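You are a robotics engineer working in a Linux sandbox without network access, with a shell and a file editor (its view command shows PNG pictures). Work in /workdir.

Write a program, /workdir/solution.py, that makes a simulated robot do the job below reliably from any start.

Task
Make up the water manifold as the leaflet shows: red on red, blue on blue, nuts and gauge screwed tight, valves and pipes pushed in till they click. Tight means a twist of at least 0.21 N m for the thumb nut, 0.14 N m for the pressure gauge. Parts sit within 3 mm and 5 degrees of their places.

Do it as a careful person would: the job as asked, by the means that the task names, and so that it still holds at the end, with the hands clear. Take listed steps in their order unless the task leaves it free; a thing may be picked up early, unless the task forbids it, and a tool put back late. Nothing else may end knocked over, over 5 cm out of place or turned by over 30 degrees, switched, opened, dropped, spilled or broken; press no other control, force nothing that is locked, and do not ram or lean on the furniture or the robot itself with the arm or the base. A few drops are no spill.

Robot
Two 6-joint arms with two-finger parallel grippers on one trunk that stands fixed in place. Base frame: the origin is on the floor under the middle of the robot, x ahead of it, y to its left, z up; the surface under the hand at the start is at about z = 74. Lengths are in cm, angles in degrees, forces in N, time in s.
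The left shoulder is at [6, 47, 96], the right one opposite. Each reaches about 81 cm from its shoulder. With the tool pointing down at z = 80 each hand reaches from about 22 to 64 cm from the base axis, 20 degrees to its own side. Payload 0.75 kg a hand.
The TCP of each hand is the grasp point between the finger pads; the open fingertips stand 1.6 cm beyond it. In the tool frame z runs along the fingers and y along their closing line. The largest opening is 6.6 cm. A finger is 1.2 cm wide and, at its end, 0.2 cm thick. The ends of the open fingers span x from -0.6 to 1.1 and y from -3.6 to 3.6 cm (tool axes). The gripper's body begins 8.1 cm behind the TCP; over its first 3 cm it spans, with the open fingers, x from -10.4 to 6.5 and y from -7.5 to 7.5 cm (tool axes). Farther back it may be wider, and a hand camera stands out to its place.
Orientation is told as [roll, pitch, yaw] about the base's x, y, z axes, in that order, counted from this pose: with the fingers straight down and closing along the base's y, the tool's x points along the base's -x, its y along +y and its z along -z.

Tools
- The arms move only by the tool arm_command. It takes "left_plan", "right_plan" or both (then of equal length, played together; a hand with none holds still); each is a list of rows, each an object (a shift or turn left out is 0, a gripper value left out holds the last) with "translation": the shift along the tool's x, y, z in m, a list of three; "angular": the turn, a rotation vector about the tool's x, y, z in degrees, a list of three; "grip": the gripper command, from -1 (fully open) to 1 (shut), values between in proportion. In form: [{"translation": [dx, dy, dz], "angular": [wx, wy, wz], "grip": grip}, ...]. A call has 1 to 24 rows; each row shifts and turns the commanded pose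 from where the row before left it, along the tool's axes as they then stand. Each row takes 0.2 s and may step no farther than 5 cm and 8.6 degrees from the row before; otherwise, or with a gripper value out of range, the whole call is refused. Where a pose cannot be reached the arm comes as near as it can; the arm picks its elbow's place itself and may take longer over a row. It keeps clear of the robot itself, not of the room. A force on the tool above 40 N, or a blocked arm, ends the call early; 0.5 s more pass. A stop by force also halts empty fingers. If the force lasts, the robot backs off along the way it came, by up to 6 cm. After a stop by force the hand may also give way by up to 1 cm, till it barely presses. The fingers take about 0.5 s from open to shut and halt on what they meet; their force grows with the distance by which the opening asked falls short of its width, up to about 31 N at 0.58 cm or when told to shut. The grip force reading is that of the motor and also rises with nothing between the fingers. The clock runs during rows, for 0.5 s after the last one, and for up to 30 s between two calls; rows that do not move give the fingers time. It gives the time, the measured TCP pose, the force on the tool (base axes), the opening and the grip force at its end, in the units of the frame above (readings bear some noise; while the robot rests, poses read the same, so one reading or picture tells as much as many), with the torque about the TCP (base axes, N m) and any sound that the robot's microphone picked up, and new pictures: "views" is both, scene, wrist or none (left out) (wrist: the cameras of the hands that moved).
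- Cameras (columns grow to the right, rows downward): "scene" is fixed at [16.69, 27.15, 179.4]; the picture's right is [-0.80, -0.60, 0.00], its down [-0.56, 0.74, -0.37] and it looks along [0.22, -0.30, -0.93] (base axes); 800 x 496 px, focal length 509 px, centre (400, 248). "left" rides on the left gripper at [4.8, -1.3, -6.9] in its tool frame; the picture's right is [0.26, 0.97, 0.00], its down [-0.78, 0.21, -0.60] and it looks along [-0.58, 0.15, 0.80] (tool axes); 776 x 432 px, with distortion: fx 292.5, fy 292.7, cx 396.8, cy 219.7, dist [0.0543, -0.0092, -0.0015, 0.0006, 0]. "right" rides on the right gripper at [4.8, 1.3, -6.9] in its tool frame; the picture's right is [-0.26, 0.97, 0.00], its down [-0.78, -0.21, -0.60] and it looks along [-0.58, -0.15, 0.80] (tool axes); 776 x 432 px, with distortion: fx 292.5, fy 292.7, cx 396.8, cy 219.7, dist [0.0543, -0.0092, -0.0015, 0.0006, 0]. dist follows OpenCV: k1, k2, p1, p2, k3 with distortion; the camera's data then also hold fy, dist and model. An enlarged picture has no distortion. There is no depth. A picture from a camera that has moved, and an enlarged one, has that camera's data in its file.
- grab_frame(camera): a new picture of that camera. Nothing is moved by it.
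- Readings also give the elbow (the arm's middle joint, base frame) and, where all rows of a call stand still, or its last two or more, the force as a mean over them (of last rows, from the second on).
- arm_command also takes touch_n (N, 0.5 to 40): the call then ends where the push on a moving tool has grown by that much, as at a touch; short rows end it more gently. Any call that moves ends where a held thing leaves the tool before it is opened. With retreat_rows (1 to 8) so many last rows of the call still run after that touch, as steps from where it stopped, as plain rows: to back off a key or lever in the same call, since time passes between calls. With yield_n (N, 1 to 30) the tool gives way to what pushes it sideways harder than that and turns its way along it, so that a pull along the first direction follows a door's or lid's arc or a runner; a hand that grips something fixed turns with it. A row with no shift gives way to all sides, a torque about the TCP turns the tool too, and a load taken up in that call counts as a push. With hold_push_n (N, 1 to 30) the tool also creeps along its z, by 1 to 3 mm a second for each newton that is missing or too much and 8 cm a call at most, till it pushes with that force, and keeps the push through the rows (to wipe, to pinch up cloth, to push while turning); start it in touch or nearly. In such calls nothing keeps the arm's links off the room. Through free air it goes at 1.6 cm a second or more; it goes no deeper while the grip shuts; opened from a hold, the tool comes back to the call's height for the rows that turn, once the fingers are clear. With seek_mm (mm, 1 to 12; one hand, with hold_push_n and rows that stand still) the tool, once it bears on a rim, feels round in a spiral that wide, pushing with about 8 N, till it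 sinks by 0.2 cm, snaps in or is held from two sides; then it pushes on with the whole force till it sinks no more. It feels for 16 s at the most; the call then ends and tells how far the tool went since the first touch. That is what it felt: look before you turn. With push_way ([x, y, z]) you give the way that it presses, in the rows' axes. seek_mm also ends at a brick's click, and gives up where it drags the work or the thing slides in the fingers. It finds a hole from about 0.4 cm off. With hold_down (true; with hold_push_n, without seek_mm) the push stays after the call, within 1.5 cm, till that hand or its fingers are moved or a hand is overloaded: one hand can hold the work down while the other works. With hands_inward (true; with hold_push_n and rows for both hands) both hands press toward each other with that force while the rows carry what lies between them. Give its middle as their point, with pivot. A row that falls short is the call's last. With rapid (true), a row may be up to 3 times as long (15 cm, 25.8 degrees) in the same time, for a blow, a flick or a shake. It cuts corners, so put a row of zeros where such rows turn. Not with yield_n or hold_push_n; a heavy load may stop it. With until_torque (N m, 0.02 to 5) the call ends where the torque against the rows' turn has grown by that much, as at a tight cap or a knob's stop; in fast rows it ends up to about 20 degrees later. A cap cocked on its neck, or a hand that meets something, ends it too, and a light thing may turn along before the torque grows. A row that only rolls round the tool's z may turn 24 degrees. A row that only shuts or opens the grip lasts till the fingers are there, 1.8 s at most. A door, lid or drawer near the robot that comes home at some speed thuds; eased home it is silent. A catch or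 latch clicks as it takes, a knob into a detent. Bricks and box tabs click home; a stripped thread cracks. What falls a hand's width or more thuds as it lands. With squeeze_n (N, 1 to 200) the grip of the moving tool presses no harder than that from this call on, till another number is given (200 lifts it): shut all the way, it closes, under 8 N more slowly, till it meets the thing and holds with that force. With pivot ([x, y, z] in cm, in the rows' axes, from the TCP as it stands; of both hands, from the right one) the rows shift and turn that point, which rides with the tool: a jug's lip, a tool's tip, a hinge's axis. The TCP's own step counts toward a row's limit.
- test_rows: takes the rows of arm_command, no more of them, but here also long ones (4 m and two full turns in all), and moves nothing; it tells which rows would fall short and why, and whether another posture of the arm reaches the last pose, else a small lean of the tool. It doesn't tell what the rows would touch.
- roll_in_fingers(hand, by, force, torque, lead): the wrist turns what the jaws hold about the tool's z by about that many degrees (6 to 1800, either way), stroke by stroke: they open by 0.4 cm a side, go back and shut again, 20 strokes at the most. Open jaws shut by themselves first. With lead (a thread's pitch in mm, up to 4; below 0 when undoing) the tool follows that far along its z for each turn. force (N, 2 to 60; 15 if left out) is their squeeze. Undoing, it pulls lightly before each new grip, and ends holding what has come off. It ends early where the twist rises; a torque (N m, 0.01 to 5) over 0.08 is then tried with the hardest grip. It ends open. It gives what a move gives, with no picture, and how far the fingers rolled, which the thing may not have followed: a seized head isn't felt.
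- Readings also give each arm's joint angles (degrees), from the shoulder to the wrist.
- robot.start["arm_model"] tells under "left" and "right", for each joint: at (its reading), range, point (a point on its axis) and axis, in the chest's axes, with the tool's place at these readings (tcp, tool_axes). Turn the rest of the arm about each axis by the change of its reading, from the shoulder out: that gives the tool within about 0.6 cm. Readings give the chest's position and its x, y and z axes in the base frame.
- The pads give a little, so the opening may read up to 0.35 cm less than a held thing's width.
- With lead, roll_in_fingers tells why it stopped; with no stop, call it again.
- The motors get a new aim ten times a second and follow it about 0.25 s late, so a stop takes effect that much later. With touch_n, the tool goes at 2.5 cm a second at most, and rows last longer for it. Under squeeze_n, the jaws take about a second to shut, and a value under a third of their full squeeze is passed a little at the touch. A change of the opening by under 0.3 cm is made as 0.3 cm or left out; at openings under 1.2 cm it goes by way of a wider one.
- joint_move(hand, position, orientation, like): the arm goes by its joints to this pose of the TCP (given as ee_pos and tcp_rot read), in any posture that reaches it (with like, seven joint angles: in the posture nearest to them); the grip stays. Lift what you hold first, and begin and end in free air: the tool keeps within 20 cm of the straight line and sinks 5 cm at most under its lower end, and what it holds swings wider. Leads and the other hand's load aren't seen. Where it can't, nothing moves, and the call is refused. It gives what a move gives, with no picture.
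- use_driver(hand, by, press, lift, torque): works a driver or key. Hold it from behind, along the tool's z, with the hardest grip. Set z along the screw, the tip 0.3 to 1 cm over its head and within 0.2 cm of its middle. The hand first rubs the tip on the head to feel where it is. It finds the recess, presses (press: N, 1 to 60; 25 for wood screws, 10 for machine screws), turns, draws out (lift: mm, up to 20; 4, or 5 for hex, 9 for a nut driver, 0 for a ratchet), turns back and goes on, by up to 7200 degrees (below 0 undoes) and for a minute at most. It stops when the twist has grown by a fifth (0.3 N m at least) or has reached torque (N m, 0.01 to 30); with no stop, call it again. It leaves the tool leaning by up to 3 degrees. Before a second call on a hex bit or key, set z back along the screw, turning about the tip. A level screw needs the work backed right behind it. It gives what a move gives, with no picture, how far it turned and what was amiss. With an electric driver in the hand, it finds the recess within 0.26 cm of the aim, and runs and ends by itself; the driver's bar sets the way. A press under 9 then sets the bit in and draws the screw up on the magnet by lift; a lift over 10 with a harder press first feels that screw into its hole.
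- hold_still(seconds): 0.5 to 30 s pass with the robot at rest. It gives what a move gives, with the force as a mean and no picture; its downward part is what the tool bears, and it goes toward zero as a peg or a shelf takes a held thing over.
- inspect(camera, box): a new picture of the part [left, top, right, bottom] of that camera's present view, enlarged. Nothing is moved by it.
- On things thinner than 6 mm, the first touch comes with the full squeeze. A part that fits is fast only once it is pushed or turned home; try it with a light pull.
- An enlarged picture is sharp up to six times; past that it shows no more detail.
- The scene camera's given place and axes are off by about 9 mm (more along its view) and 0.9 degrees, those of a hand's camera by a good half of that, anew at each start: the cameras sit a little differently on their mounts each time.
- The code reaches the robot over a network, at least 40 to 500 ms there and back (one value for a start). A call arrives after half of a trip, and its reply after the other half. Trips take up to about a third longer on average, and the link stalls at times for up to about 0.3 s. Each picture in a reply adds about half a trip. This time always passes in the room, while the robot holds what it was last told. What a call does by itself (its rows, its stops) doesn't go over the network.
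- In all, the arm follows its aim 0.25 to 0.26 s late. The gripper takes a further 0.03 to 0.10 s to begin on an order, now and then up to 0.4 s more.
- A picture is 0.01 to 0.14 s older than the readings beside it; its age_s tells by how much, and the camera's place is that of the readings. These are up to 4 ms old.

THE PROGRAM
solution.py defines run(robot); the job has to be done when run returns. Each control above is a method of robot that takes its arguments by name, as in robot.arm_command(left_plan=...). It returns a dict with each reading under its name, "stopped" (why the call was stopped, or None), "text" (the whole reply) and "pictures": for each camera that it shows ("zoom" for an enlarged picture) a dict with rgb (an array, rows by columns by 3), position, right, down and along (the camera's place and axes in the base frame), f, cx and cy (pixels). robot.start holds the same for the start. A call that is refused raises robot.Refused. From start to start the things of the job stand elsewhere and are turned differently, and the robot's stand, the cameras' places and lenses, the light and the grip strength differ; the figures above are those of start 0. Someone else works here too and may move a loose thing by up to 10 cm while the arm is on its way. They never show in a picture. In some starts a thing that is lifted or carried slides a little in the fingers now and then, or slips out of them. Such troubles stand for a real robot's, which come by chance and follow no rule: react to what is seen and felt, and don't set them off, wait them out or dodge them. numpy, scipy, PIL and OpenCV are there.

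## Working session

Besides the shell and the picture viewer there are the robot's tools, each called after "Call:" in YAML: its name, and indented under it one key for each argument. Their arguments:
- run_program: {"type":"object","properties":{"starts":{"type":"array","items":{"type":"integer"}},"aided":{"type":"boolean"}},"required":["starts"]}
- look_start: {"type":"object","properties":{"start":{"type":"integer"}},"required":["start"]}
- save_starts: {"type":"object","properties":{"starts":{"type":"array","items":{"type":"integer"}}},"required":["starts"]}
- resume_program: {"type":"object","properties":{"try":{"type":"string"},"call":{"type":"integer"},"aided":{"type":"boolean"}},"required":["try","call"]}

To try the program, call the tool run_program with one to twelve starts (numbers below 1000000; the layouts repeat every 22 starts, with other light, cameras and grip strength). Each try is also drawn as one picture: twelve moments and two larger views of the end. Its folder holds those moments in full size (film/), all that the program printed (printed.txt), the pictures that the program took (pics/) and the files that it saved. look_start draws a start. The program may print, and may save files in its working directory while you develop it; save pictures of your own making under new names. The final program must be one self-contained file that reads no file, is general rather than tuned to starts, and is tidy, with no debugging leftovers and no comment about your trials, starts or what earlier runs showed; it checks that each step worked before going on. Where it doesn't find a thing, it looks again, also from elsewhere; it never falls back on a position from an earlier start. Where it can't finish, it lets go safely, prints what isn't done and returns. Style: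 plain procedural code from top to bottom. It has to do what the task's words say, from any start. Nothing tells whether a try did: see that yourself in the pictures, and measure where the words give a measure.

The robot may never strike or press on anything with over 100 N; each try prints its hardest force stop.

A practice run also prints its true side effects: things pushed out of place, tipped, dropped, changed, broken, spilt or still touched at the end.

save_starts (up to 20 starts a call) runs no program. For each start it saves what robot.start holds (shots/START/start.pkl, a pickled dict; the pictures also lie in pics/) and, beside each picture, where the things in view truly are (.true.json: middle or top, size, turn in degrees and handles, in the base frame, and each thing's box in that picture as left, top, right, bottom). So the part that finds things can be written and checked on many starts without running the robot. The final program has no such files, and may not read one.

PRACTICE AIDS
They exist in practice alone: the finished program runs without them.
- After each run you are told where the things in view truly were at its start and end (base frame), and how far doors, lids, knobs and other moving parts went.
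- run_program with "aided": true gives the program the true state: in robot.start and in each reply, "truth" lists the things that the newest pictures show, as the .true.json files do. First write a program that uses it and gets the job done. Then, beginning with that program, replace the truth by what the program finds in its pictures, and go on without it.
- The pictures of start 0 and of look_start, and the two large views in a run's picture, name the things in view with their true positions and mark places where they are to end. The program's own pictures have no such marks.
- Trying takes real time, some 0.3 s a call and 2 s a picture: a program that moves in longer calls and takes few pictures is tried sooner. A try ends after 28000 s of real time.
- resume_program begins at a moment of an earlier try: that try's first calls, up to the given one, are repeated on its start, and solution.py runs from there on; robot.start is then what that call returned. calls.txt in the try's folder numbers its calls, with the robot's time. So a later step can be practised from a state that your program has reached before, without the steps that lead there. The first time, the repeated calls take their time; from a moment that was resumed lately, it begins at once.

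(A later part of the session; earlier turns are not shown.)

```bash
cd /workdir && sed -n 1580,1602p solution.py && sed -n 1905,2070p solution.py && sed -n 940,1006p solution.py
```

```text
FINGERTIP, FIRM_SLACK = np.array([0.33, 0, 1.6]), np.array([0.08, 0.08, 0.2, 0.6, 0.6, 0])


def look_at(job, arm, thing, slack=None, member=None, may_hide=False):
    """Looks at a thing, and more widely if it isn't found well at once. Gives the view.

    The board or tray in which a part stands is looked for too, and so is a member of the thing's group.
    """
    outer = [(root_of(thing), slack_of(root_of(thing)))] * (thing.depth > 0)
    focus = outer + [(thing, slack_of(thing) if slack is None else np.array(slack))]
    focus += [(member, 0.35 * slack_of(member))] if member else []
    for widening, enough in ((1, WELL_SEEN), (3, SEEN)):
        view = look(job, arm, [(other, widening * spread) for other, spread in focus])
        view.found = view.shares[len(outer)] > enough
        if view.found or (may_hide and view.share > SEEN and view.counts[len(outer)] < 30):
            return view
    if thing.kind == 'tray':
        return view
    if thing.kind not in BASES and not (thing.seat and thing.seat.done):
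        lose(thing)
    raise Setback(f'the {name_of(thing)} is not where it was')


        before = error


def twirl(job, arm, angle, step, **options):
    """Rolls the upright hand about the middle of its fingertips, in 24 rows at most.

    That point lies off the tool's axis, which the waist and the wrist make up for since they have little friction.
    """
    slope, commands = jacobian(arm.shoulder, arm.joints)[:2, [0, 4]], []
    for roll in np.linspace(0, angle, int(abs(angle) / step) + 2)[1:25]:
        joints = arm.joints + arm.bias
        joints[[0, 4]] += np.linalg.solve(slope, (arm.read[:3, :3] @ (FINGERTIP - turn(Z * roll) @ FINGERTIP))[:2])
        joints[5] += roll
        commands.append(forward(arm.shoulder, joints)[0])
    return send(job, arm, commands, rapid=step > 8.4, **options)


def centre_on(job, arm, part, place):
    """Looks how far a part is screwed in and sets the open hand upright on its axis; gives what is left to go."""
    look_at(job, arm, part, (0.04, 0.04, 0.25, 0.3, 0.3, 0))
    left = (part.pose - pose_of(place))[2, 3]
    rotation = tool_rotation(yaw_of(tool_pose(arm) @ pose(rotation=TOOL_DOWN)))
    tips = part.pose[:3, 3] + Z * {'nut': 0.62, 'gauge': 2.45}[part.kind]
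    settle(job, arm, pose(tips, rotation) @ pose(-FINGERTIP), 0.16)
    return left


def twist_in(arm, reply):
    return -np.dot(reply[arm.name + '_ft_torque'], arm.read[:3, 2])


def tighten(job, arm, wanted):
    """Twists the gripped part on, a little harder each time; tells whether it withstood the wanted twist twice."""
    angle, twists = 2.5, []
    while len(twists) < 7 and sum(twist > wanted for twist in twists) < 2:
        twists.append(twist_in(arm, twirl(job, arm, angle, 5)))
        angle += 0.5 * (twists[-1] < wanted + 0.04)
    return sum(twist > wanted for twist in twists) == 2


def screw_down(job, arm, place):
    """Turns the held part down its thread stroke by stroke, slowly near the end; tells whether it got tight."""
    part, tight = arm.held, False
    let_go(job, arm, place)
    part.pose = shifted(pose_of(place), Z * (part.pose - pose_of(place))[2, 3])
    for _ in range(18):
        twirl(job, arm, -STROKE - arm.joints[5], 24)
        left, seated = centre_on(job, arm, part, place), False
        set_opening(job, arm, 0, squeeze_n=200)
        while arm.joints[5] < STROKE - 20 and not seated:
            reply = twirl(job, arm, STROKE - arm.joints[5], 8.3 if left > 0.35 else 4.2, until_torque=0.18)
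            seated = reply['short'] or twist_in(arm, reply) > 0.25
        tight = seated and tighten(job, arm, TIGHT[part.kind] + TWIST_MARGIN) and left < 0.45
        set_opening(job, arm, sum(GRIP[part.kind][:2]))
        if tight:
            break
        part.pose = shifted(part.pose, Z * -0.08)
    return tight


def make_fast(job, arm, place, spin):
    """Screws or pushes the held part home, and lets go. One that never clicks is tried with a light pull."""
    part, seat = arm.held, place.seat
    if part.kind in TIGHT:
        seat.fast = screw_down(job, arm, place)
        return
    rotation = part.pose[:3, :3]
    seat.fast = seat.fast or push_home(job, arm, tool_over(arm, place, spin, 0))
    part.pose = pose(pose_of(place)[:3, 3] + Z * max(height_over(arm, place), 0), rotation)
    arm.hold = inverse(tool_pose(arm)) @ part.pose
    still_held(arm)
    holds = not seat.fast and job.doubt >= 4 and withstands_pull(job, arm)
    if part.kind == 'valve':
        swivel(job, arm, place)
    let_go(job, arm, place)
    seat.fast = seat.fast or push_on_top(job, arm, part) or holds


def look_at_seated(job, arm, part):
    """Looks how a part sits in its seat, from ever higher up till a valve's handle shows; tells whether it did."""
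    for _ in range(3):
        view = look_at(job, arm, part, np.r_[FIRM_SLACK[:5], 2 * slack_of(part)[5]])
        if part.kind != 'valve' or see_handle(job, arm, view, part):
            return True
        glide(job, arm, raised(arm, tool_pose(arm), 2), step=0.8)
    return False


def finish(job, arm, place, spin):
    """Brings home a held part that has entered its place, lets go and looks how it sits."""
    part, seat = arm.held, place.seat
    only_started = seat and part.kind in TIGHT and not can_screw(inverse(arm.hold))
    fastened = seat and part.kind in (*TIGHT, *SUNK) and not only_started
    if fastened:
        come_to_rest(part, place)
        make_fast(job, arm, place, spin)
    elif only_started:
        start_thread(job, arm, place)
        let_go(job, arm, place)
    else:
        set_down(job, arm, place, spin)
        let_go(job, arm, place)
    glide(job, arm, shifted(tool_pose(arm), Z * 3), step=0.8)
    if not seat or only_started:
        part.pose = shifted(pose_of(place) @ spin, Z * (part.pose - pose_of(place))[2, 3] * bool(seat))
        look_at(job, arm, part)
        return
    part.pose = pose_of(place) @ spin
    seen = look_at_seated(job, arm, part)
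    error = np.abs(pose_twist(inverse(pose_of(place) @ spin) @ part.pose))
    if (fastened and not seat.fast) or error[:3].max() > 0.4 or error[3:].max() > 3.5:
        raise Setback(f'the {name_of(part)} is not home')
    if not seen and job.doubt < 6:
        raise Setback(f'the handle of the {name_of(part)} is not seen')
    part.pose[2, 3], seat.done = pose_of(place)[2, 3], True


def put(job, arm, place, spin):
    job.heard = ''
    enter(job, arm, place, spin)
    finish(job, arm, place, spin)


def carry(job, parts, goals):
    """Brings one of the parts to one of the goals, by way of rests where one grasp won't do."""
    for _ in range(5):
        route = reach_for(job, parts, goals)
        lift(job, route.arm)
        choice = best_place(route.arm, route)
        if not choice:
            raise Setback(f'the {name_of(route.part)} sits badly in the hand')
        put(job, route.arm, *choice)
        if any(choice[0] is goal for goal in goals):
            return
        parts = [route.part]
    raise Setback(f'the {name_of(parts[0])} did not get to its place')


def fill(job, seat):
    """Fills a seat, or finishes the part that is already in it."""
    place = place_of(job, seat)
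    if seat.part and seat.kind in (*TIGHT, *SUNK):
        arm = reach_for(job, [seat.part], [place]).arm
        job.heard, spins = '', grasps_of(seat.kind, seat.colour).spins
        finish(job, arm, place, min(spins, key=lambda spin: gap(pose_of(place) @ spin, seat.part.pose)[1]))
        return
    parts, blocking = [seat.part] if seat.part else parts_for(job, seat), lying_in(job, seat)
    if not parts:
        raise Setback(f'no {name_of(seat)} is found')
    if not without(blocking, parts):
        carry(job, blocking or (job.doubt < 4 and not seat.part and part_for(job, seat)) or parts, [place])
    elif not stow(job, without(blocking, parts)):
        look_closer(job, without(blocking, parts)[0])
        raise Setback(f'a part lies in the place of the {name_of(seat)}')


# ---------------------------------------------------------------- finding things

ZOOM = 3
TELLING = np.where(np.isin(sorted(LOOKS), (RED, BLUE)), 2.0, 1.0)
IN_GLARE = ((RED, (225, 135, 133), (0.25, 0.11, 0.05)), (RED, (250, 198, 193), (0.25, 0.05, 0.04)),
            (BLUE, (120, 150, 210), (0.25, 0.07, 0.08)), (BLUE, (180, 198, 236), (0.25, 0.04, 0.05)))
# The ways in which each kind can rest: how far it is tipped over, and how far it is rolled about its own z.
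RESTS = {'valve': [(0, 0), (180, 0), *[(90, roll) for roll in (25, 74, 135, 225, 286, 335)]],
         'pipe': [(0, 0), (180, 0), (90, 0)], 'nut': [(0, 0), (180, 0), (90, 0)],
         'gauge': [(0, 0), (180, 0), (50, 0), (90, 0)], 'bar': [(0, 0)], 'header': [(0, 0), (90, 0), (-90, 0)]}
    return learn_errors(arm, hand_view(job, arm), lambda errors: arm.mount @ twist_pose(errors[MOUNT]), np.eye(4),
                        tips, [], [], []).good


def standing(job):
    return [thing for thing in without(job.things, [arm.held for arm in job.arms]) if not is_lost(thing)]


def group_of(job, thing):
    """The thing and all that rests on it."""
    resting = without([other for other in job.things if other.base is thing], [arm.held for arm in job.arms])
    return [thing] + [member for other in resting for member in group_of(job, other)]


def room_without(job, thing):
    return make_room(without(standing(job), group_of(job, thing)))


def top_down(job):
    """The things on the table, each before those that rest on it."""
    return [member for thing in standing(job) if thing.base is None
            for member in group_of(job, thing) if member.kind != 'table']


def move_group(job, thing, move):
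    for member in group_of(job, thing):
        member.pose = move @ member.pose


def slack_of(thing):
    """How far a thing may lie from where it was seen last: shifts and turns about its middle."""
    if thing.kind in (*BASES, 'header', 'bar'):
        return np.array([0.25, 0.25, 0, 0, 0, 2.0 if thing.kind == 'bar' else 0.6])
    if thing.pose[2, 2] < 0.9:
        return np.array([0.3, 0.3, 0.05, 3.0, 3.0, 3.0])
    tilt, rise = 0.8 * (thing.kind != 'nut'), 0.08 * (thing.depth > 0 and not (thing.seat and thing.seat.done))
    return np.array([0.25, 0.25, rise, tilt, tilt, 5.0 * (thing.kind == 'valve')])


def look(job, arm, focus=()):
    """Takes a picture with the hand camera and corrects the hand's pose by it, and the places of the things in focus.

    focus lists things with their slack, each before those that rest on it. Gives the view with the share of all
    edges that were found, and with that share and the number of edge points for each thing in focus.
    """
    view, things, tool = hand_view(job, arm), standing(job), tool_pose(arm)
    arm.covariance = arm.covariance + LOCAL_DOUBT / 3
    loose, slacks = top_down(job), {id(thing): slack for thing, slack in focus}
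    freedoms = [freedom(group_of(job, thing), pose(centre_of(thing)), slacks.get(id(thing), 0.35 * slack_of(thing)))
                for thing in loose]
    result = learn_errors(arm, view, lambda errors: camera_pose(arm, errors), tool, things, freedoms,
                          fingers_of(arm, tool) + [arm.held] * bool(arm.held),
                          [1 + index_of(loose, thing) for thing, _ in focus])
    if arm.held:
        arm.held.pose = tool_pose(arm) @ arm.hold
    view.share, view.shares, view.counts = result.share * result.good, [], []
    for thing, _ in focus:
        group = [index_of(things, other) for other in group_of(job, thing)]
        count = result.counts[group].sum()
        view.counts.append(count)
        view.shares.append(result.shares[group] @ result.counts[group] / count if result.good and count >= 15 else 0.0)
        found = inverse(result.moves[0]) @ result.poses[group[0]]
        if min(view.shares) > SEEN:
            move_group(job, thing, found @ inverse(thing.pose))
    return view
```

```bash
cd /workdir && for d in runs/041_*; do echo "== $d"; cat $d/printed.txt | cut -c1-200; done; sed -n 2640,2717p solution.py; grep -n "TIGHT =\|TWIST_MARGIN\|^TIGHT" solution.py
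```

```text
== runs/041_start684
Trying again: the board gets no nearer to its place
The manifold is made up.
== runs/041_start685
The manifold is made up.
== runs/041_start686
The manifold is made up.
== runs/041_start687
Trying again: the board gets no nearer to its place
Trying again: the red valve slipped out of the fingers
The manifold is made up.
== runs/041_start691
Trying again: the red header has moved
Trying again: the blue valve is not home
The manifold is made up.
== runs/041_start692
Trying again: the board gets no nearer to its place
Trying again: the red header has moved
The manifold is made up.
== runs/041_start696
Trying again: the blue valve slipped out of the fingers
The manifold is made up.
== runs/041_start698
Trying again: the handle of the blue valve is not seen
The manifold is made up.
== runs/041_start699
Trying again: the blue header slipped out of the fingers
The manifold is made up.
== runs/041_start700
The manifold is made up.
== runs/041_start702
Trying again: the gauge is not home
Trying again: the gauge is not home
The manifold is made up.
== runs/041_start703
The manifold is made up.
def clear_hands(job):
    """Empties both hands safely and parks them out of the scene camera's way."""
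    for arm in job.arms:
        if arm.held and arm.held.base is None and job.doubt < 10:
            put_aside(job, arm)
        if not is_parked(arm):
            if arm.held and arm.held.base is None:
                lose(arm.held)
            arm.held = None
            open_and_rise(job, arm)
            park(job, arm)


def start_job(robot):
    """Parks the arms and gives the job's state. Its doubt grows with each setback and makes the plans vary."""
    job = Record(robot=robot, arms=[make_arm(robot.start, name) for name in ('left', 'right')], things=make_things(),
                 seats=make_seats(), random=np.random.default_rng(0), camera=None, heard='', board_placed=False,
                 doubt=0)
    for arm in job.arms:
        arm.command = arm.parking
        angles = Rotation.from_matrix(arm.command[:3, :3] @ TOOL_DOWN).as_euler('xyz', True)
        reply = robot.joint_move(hand=arm.name, position=arm.command[:3, 3].tolist(), orientation=angles.tolist())
        take_readings(job, reply)
    return job


def next_seat(job):
    """The seat to work on: one that is begun, else the one farthest from the arms, or another if that goes badly."""
    def nearness(seat):
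        return not seat.part, -min(norm(pose_of(place_of(job, seat))[:3, 3] - arm.shoulder) for arm in job.arms)

    seats = sorted(open_seats(job), key=nearness)
    return seats[job.doubt // 6 % len(seats)]


def work(job):
    """Looks at the whole table, then goes on with the leaflet's steps till all are done or one goes wrong."""
    clear_hands(job)
    survey(job)
    if of_kind(job, 'board')[0].lost:
        raise Setback('the board is not seen')
    for arm in job.arms:
        if not arm.has_bearings:
            get_bearings(job, arm)
    for kind in {seat.kind for seat in open_seats(job)} if job.board_placed else RESTS:
        if any(thing.lost for thing in of_kind(job, kind)):
            search_with_hands(job, kind)
    if not job.board_placed:
        place_board(job)
        return
    while open_seats(job):
        seat = next_seat(job)
        fill(job, seat)
        job.doubt *= not seat.done


def run(robot):
    job = start_job(robot)
    for _ in range(MOST_SETBACKS):
        try:
            finished = not open_seats(job)
            work(job)
            if finished and not open_seats(job):
                break
        except Exception as setback:
            print(f'Trying again: {setback}')
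            for arm in job.arms:
                arm.failures, arm.target = arm.failures[-12:] + [arm.target] * (arm.target is not None), None
            job.doubt += 2
            if job.doubt >= 2 * MOST_SETBACKS_IN_A_ROW:
                break
    try:
        job.doubt = 6
        clear_hands(job)
    except Exception as setback:
        print(f'The hands could not be cleared: {setback}')
    missing = [name_of(seat) for seat in job.seats if not seat.done]
    print('Not done: ' + ', '.join(missing) if missing else 'The manifold is made up.')
281:TIGHT = {'nut': 0.21, 'gauge': 0.14}
1578:LOAD, STROKE, SAG_MARGIN, TWIST_MARGIN = {'header': 1.0}, 150, 1.5, 0.13
1957:        tight = seated and tighten(job, arm, TIGHT[part.kind] + TWIST_MARGIN) and left < 0.45
```

```bash
cd /workdir && ls runs/041_start685/film && grep -n "def place_board" -B140 -A45 solution.py | sed -n 1,215p
```

```text
00_0s.png
01_73s.png
02_149s.png
03_248s.png
04_339s.png
05_528s.png
06_728s.png
07_1062s.png
08_1240s.png
09_1525s.png
10_1782s.png
11_2042s.png
2425-    placing = grasps.costs[clear] + [[place_costs(None, arm, part, place, holds).min(0) for arm in job.arms]
2426-                                     for place in places]
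2427-    picks = [[grasp_costs(None, arm, other, other.pose, grasps.spins[:, None] @ holds).min(0) for arm in job.arms]
2428-             for other in parts_for(job, seat)]
2429-    regrasping = np.full(placing.shape[1:], REGRASP_COST * (1.5 if seat.kind in ('valve', 'pipe') else 4))
2430-    carrying = (placing + np.min(picks + [regrasping], 0)).min((1, 2))
2431-    screwing = placing[..., can_screw(holds)].min((1, 2)) if seat.kind in TIGHT else 0
2432-    return np.minimum(carrying + screwing, OUT_OF_REACH_COST)
2433-
2434-
2435-def crowding_costs(job, poses):
2436-    return 5 * np.maximum(2 - board_clearance(job, poses), 0) ** 2
2437-
2438-
2439-def working_costs(job, poses):
2440-    """How awkward the whole job is, for each of these poses of the board."""
2441-    return 1.5 * sum(seat_costs(job, seat, poses) for seat in job.seats)
2442-
2443-
2444-def pocket_costs(job, poses):
2445-    """How awkward each pocket is to hold at each of these poses; the hand can lean along the board's y."""
2446-    costs = []
2447-    for arm, lean in product(job.arms, range(-30, 31, 10)):
2448-        wrists = spread_out(poses, POCKETS + Y * HAND_LENGTH * np.sin(np.radians(lean)))
2449-        away = norm((wrists - arm.shoulder)[..., :2], axis=-1)
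2450-        costs.append(np.where(away < 56.5, (np.maximum(away - 52, 0) / 2) ** 2 + (lean / 20) ** 2, np.inf))
2451-    return np.min(costs, 0)
2452-
2453-
2454-def slide_moves(job, poses, shape):
2455-    """The moves on the lattice that a hand on one pocket can make, with taking and leaving it: from, to, costs.
2456-
2457-    The fingers can hardly twist the board, so it has to turn as its friction makes it trail behind the hand.
2458-    """
2459-    cells, held = np.indices(shape).reshape(3, -1).T, np.arange(len(POCKETS) * len(poses))
2460-    awkward = pocket_costs(job, poses)
2461-    effort = (0.1 + 0.03 * job.doubt) * (1 + awkward / 3 + crowding_costs(job, poses)[:, None])
2462-    levers, free = spread_out(poses, POCKETS) - poses[:, None, :3, 3], len(held) + held % len(poses)
2463-    moves = [(free, held, REGRIP_COST / 2 + np.minimum(awkward.T.ravel(), 1e4)),
2464-             (held, free, np.full(len(held), REGRIP_COST / 2))]
2465-    for step in [np.array(step) for step in product(range(-2, 3), repeat=3) if any(step)]:
2466-        starts = np.flatnonzero(((cells + step >= 0) & (cells + step < shape))[:, :2].all(1))
2467-        ends = np.ravel_multi_index((cells[starts] + step).T, shape, mode='wrap')
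2468-        move = step * LATTICE * (1, 1, np.radians(FRICTION_RADIUS))
2469-        trailing = np.cross(levers[starts] + levers[ends], move)[..., 2] / 2 / FRICTION_RADIUS
2470-        twist = np.abs(move[2] - trailing) / norm(move)
2471-        costs = norm(move) * (effort[starts] + effort[ends]) * (1 + (twist / 0.1) ** 2)
2472-        costs += 3 * foot_catches(job, poses[starts], poses[ends])[:, None]
2473-        row, pocket = np.nonzero((twist < 0.2) & np.isfinite(costs))
2474-        moves.append((starts[row] + pocket * len(poses), ends[row] + pocket * len(poses), costs[row, pocket]))
2475-    return moves
2476-
2477-
2478-def plan_slides(job):
2479-    """For a lattice of board poses, held at a pocket or free: the cost left to a good place, and the next node."""
2480-    corner = table_edge(job), between_trays(job)[1]
2481-    axes = [corner[0] + np.arange(5.5, 38.5, LATTICE[0]), corner[1] + np.arange(-12.5, 13, LATTICE[1]),
2482-            np.arange(-180, 180, LATTICE[2])]
2483-    states, shape = grid_over(*axes), [len(axis) for axis in axes]
2484-    poses, count = board_poses(states), len(states)
2485-    samples = [corner[0] + np.array([8, 10.5, 13, 15.5]), corner[1] + np.array([-2.5, 0, 2.5]),
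2486-               np.arange(-180, 181, 15)]
2487-    tried = board_poses(grid_over(*samples))
2488-    roomy, costs = board_clearance(job, tried) > -2, np.full(len(tried), 400.0)
2489-    costs[roomy] = working_costs(job, tried[roomy])
2490-    final = interpn(samples, costs.reshape(4, 3, -1), states, bounds_error=False, fill_value=1e4)
2491-    final += crowding_costs(job, poses)
2492-    free, goal = np.arange(count) + len(POCKETS) * count, (len(POCKETS) + 1) * count
2493-    links = slide_moves(job, poses, shape) + [(free, np.full(count, goal), final)]
2494-    starts, ends, weights = map(np.concatenate, zip(*links))
2495-    graph = csr_matrix((weights, (ends, starts)), (goal + 1, goal + 1))
2496-    left, onward = dijkstra(graph, True, goal, return_predecessors=True)
2497-    return Record(states=states, poses=poses, left=left, onward=onward)
2498-
2499-
2500-def slides_ahead(slides, board, pocket):
2501-    """The cost left with a hold on this pocket, the board's way to its place, and the stretch of it for this hold."""
2502-    offsets, count = slides.states - np.r_[board.pose[:2, 3], yaw_of(board.pose)], len(slides.states)
2503-    nodes = [pocket * count + norm(wrap(offsets) / LATTICE, axis=1).argmin()]
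2504-    while slides.onward[nodes[-1]] >= 0:
2505-        nodes.append(slides.onward[nodes[-1]])
2506-    layers, cells = np.divmod(np.array(nodes[1:-1], int), count)
2507-    return slides.left[nodes[0]], slides.poses[cells], slides.poses[cells[np.logical_and.accumulate(layers == pocket)]]
2508-
2509-
2510-def in_the_way(job, board, path):
2511-    """The loose parts that the board would run into."""
2512-    swept = board.shape.high[:2] + 2.5
2513-    return [thing for thing in standing(job) if thing.kind in RESTS and root_of(thing).kind != 'tray'
2514-            and (np.abs(spread_out(inverse(path), box_corners(thing)))[..., :2] < swept).all(-1).any()]
2515-
2516-
2517-def next_slide(job, slides, board):
2518-    """The arm and the hold on a pocket with which to slide the board on; None once that is not worth it."""
2519-    room, grasps, options = room_without(job, board), grasps_of('board', None), []
2520-    here = (working_costs(job, board.pose[None]) + crowding_costs(job, board.pose[None]))[0]
2521-    for pocket, point in enumerate(POCKETS):
2522-        left, path, stretch = slides_ahead(slides, board, pocket)
2523-        near = norm((grasps.tools[:, :3, 3] - point)[:, :2], axis=1) < 2
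2524-        for arm in job.arms * bool(len(stretch) and left + REGRIP_COST / 2 + 8 * job.doubt < here):
2525-            costs = np.array([grasp_costs(None, arm, board, at, grasps.tools[near]) for at in [board.pose, *stretch]])
2526-            totals = np.where(np.logical_and.accumulate(np.isfinite(costs)), np.minimum(costs, 20), 25).mean(0)
2527-            totals += sum(0.15 * grasp_costs(room, arm, board, at, grasps.tools[near])
2528-                          for at in (board.pose, stretch[0]))
2529-            totals += grasps.costs[near] + job.doubt * job.random.random()
2530-            options.append(Record(cost=left + totals.min(), hold=grasps.tools[near][totals.argmin()], part=board,
2531-                                  arm=arm, spin=np.eye(4), room=room, pocket=pocket, path=path, stretch=stretch))
2532-    best = min(options, key=lambda option: option.cost, default=None)
2533-    return best if best and np.isfinite(best.cost) else None
2534-
2535-
2536-def flattened(at):
2537-    return flat_pose(*at[:2, 3], 0, yaw_of(at))
2538-
2539-
2540-def drag_board(job, slides, route):
2541-    """Slides the gripped board along its way, a short stretch and a look at a time, as far as this hold serves.
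2542-
2543-    The gripped end is lifted where a foot might catch on the table's edge.
2544-    """
2545-    arm, board, stretch = route.arm, route.part, route.stretch[:3]
2546-    for _ in range(10):
2547-        hold = flattened(inverse(board.pose) @ tool_pose(arm) @ inverse(route.hold)) @ route.hold
2548-        path = list(takewhile(lambda at: np.isfinite(grasp_costs(route.room, arm, board, at, route.hold[None])[0]),
2549-                              stretch))
2550-        if not path or differ(hold, route.hold, 0.9, 14):
2551-            return
2552-        stations = np.array([board.pose, *path])
2553-        if foot_catches(job, stations[:-1], stations[1:]).any() or job.doubt > 2:
2554-            stations = [board.pose, *(pose(Z * 2.0) @ stations), path[-1]]
2555-        stations = [joints_to_read(arm, at @ hold) for at in stations]
2556-        rows = np.concatenate([np.linspace(a, b, 3)[1:] for a, b in zip(stations, stations[1:])])
2557-        reply = follow(job, arm, rows, free=False)
2558-        board.pose = shifted(flattened(tool_pose(arm) @ inverse(hold)), Z * TABLE)
2559-        look_at(job, arm, board, (0.4, 0.4, 0, 0, 0, 2.5))
2560-        if reply['short'] or len(stretch) < 2:
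2561-            return
2562-        stretch = slides_ahead(slides, board, route.pocket)[2][:3]
2563-
2564-
2565:def place_board(job):
2566-    """Slides the empty board to where the arms reach it well, after stowing the loose parts that are in its way."""
2567-    board, slides, in_vain = of_kind(job, 'board')[0], plan_slides(job), 0
2568-    for _ in range(24):
2569-        route = next_slide(job, slides, board)
2570-        lying = [part for part in standing(job) if part.kind in SUNK and is_lying(part)]
2571-        blocking = in_the_way(job, board, route.path) if route else []
2572-        if stow(job, without(lying, blocking) + blocking):
2573-            continue
2574-        if blocking and job.doubt < 6:
2575-            look_closer(job, blocking[job.doubt // 2 % len(blocking)])
2576-            raise Setback('a part is in the way of the board')
2577-        if not route:
2578-            break
2579-        if approach(job, route):
2580-            before = slides_ahead(slides, board, route.pocket)[0]
2581-            grip(job, route)
2582-            drag_board(job, slides, route)
2583-            open_and_rise(job, route.arm)
2584-            look_at(job, route.arm, board)
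2585-            in_vain += slides_ahead(slides, board, route.pocket)[0] > before - 1
2586-            if in_vain == 2:
2587-                raise Setback('the board gets no nearer to its place')
2588-    if any(seat_costs(job, seat, board.pose[None])[0] >= OUT_OF_REACH_COST for seat in job.seats):
2589-        raise Setback('the board did not get within reach')
2590-    job.board_placed, job.doubt = True, 0
2591-
2592-
2593-def stow(job, parts):
2594-    """Moves the easiest of these parts into a hole of a tray, or on top of one; tells whether one could be moved."""
2595-    options = []
2596-    for part in parts:
2597-        places = free_holes(job, part)
2598-        if not places:
2599-            places = [place for place in flat_rests(job, room_without(job, part), part) if place.base.kind == 'tray']
2600-        for place in places:
2601-            place.cost += 6 * (part.colour not in (None, place.base.colour))
2602-        options.append((plan_route(job, part, places, True).cost, part, places))
2603-    cost, part, places = min(options, key=lambda option: option[0], default=(np.inf, None, None))
2604-    if np.isfinite(cost):
2605-        carry(job, [part], places)
2606-    return np.isfinite(cost)
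2607-
2608-
2609-# ---------------------------------------------------------------- the job
2610-
```

View /workdir/runs/041_start685/film.png

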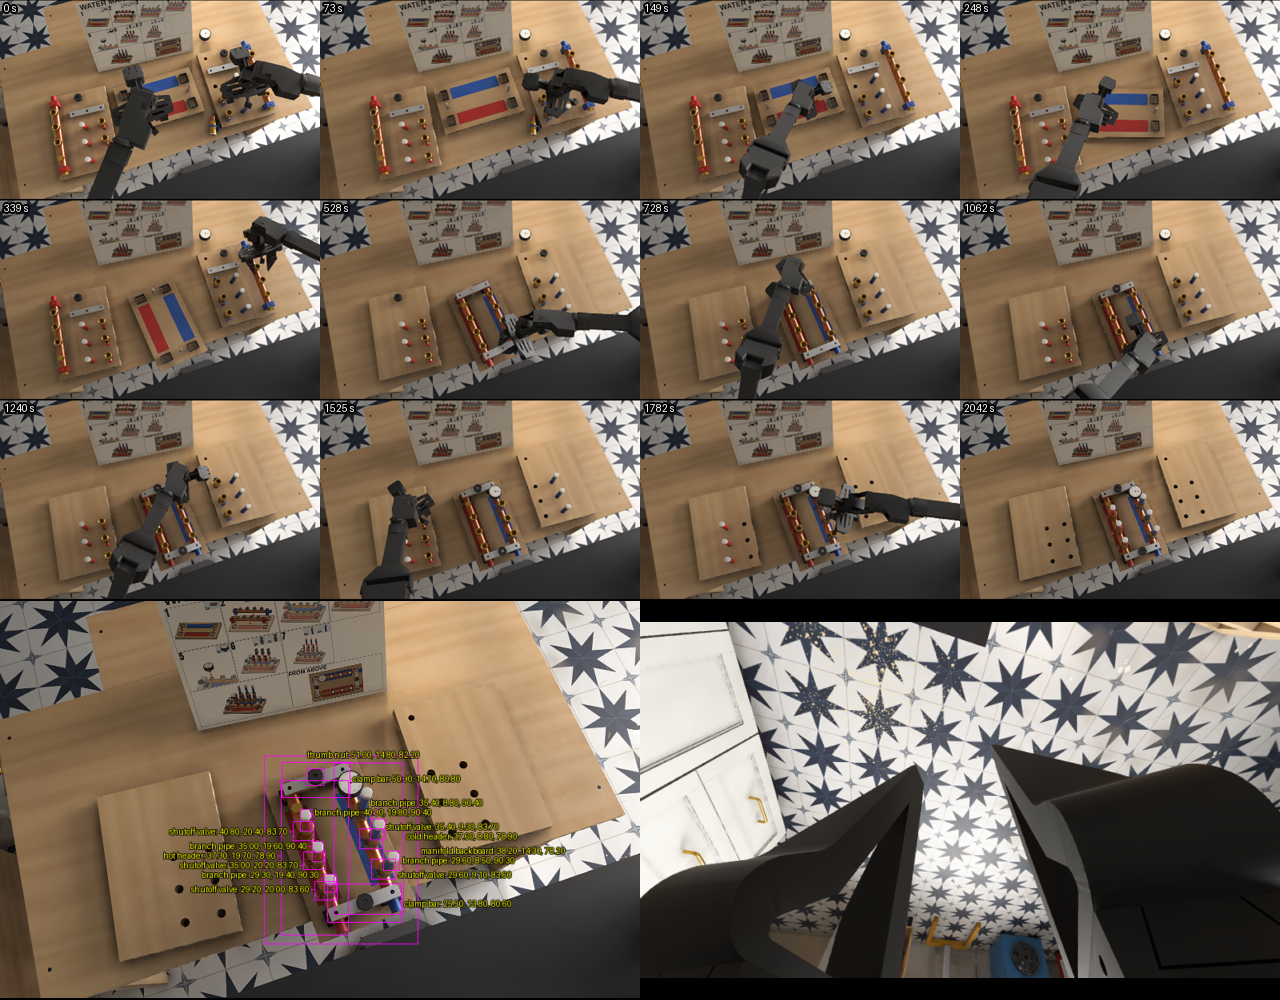

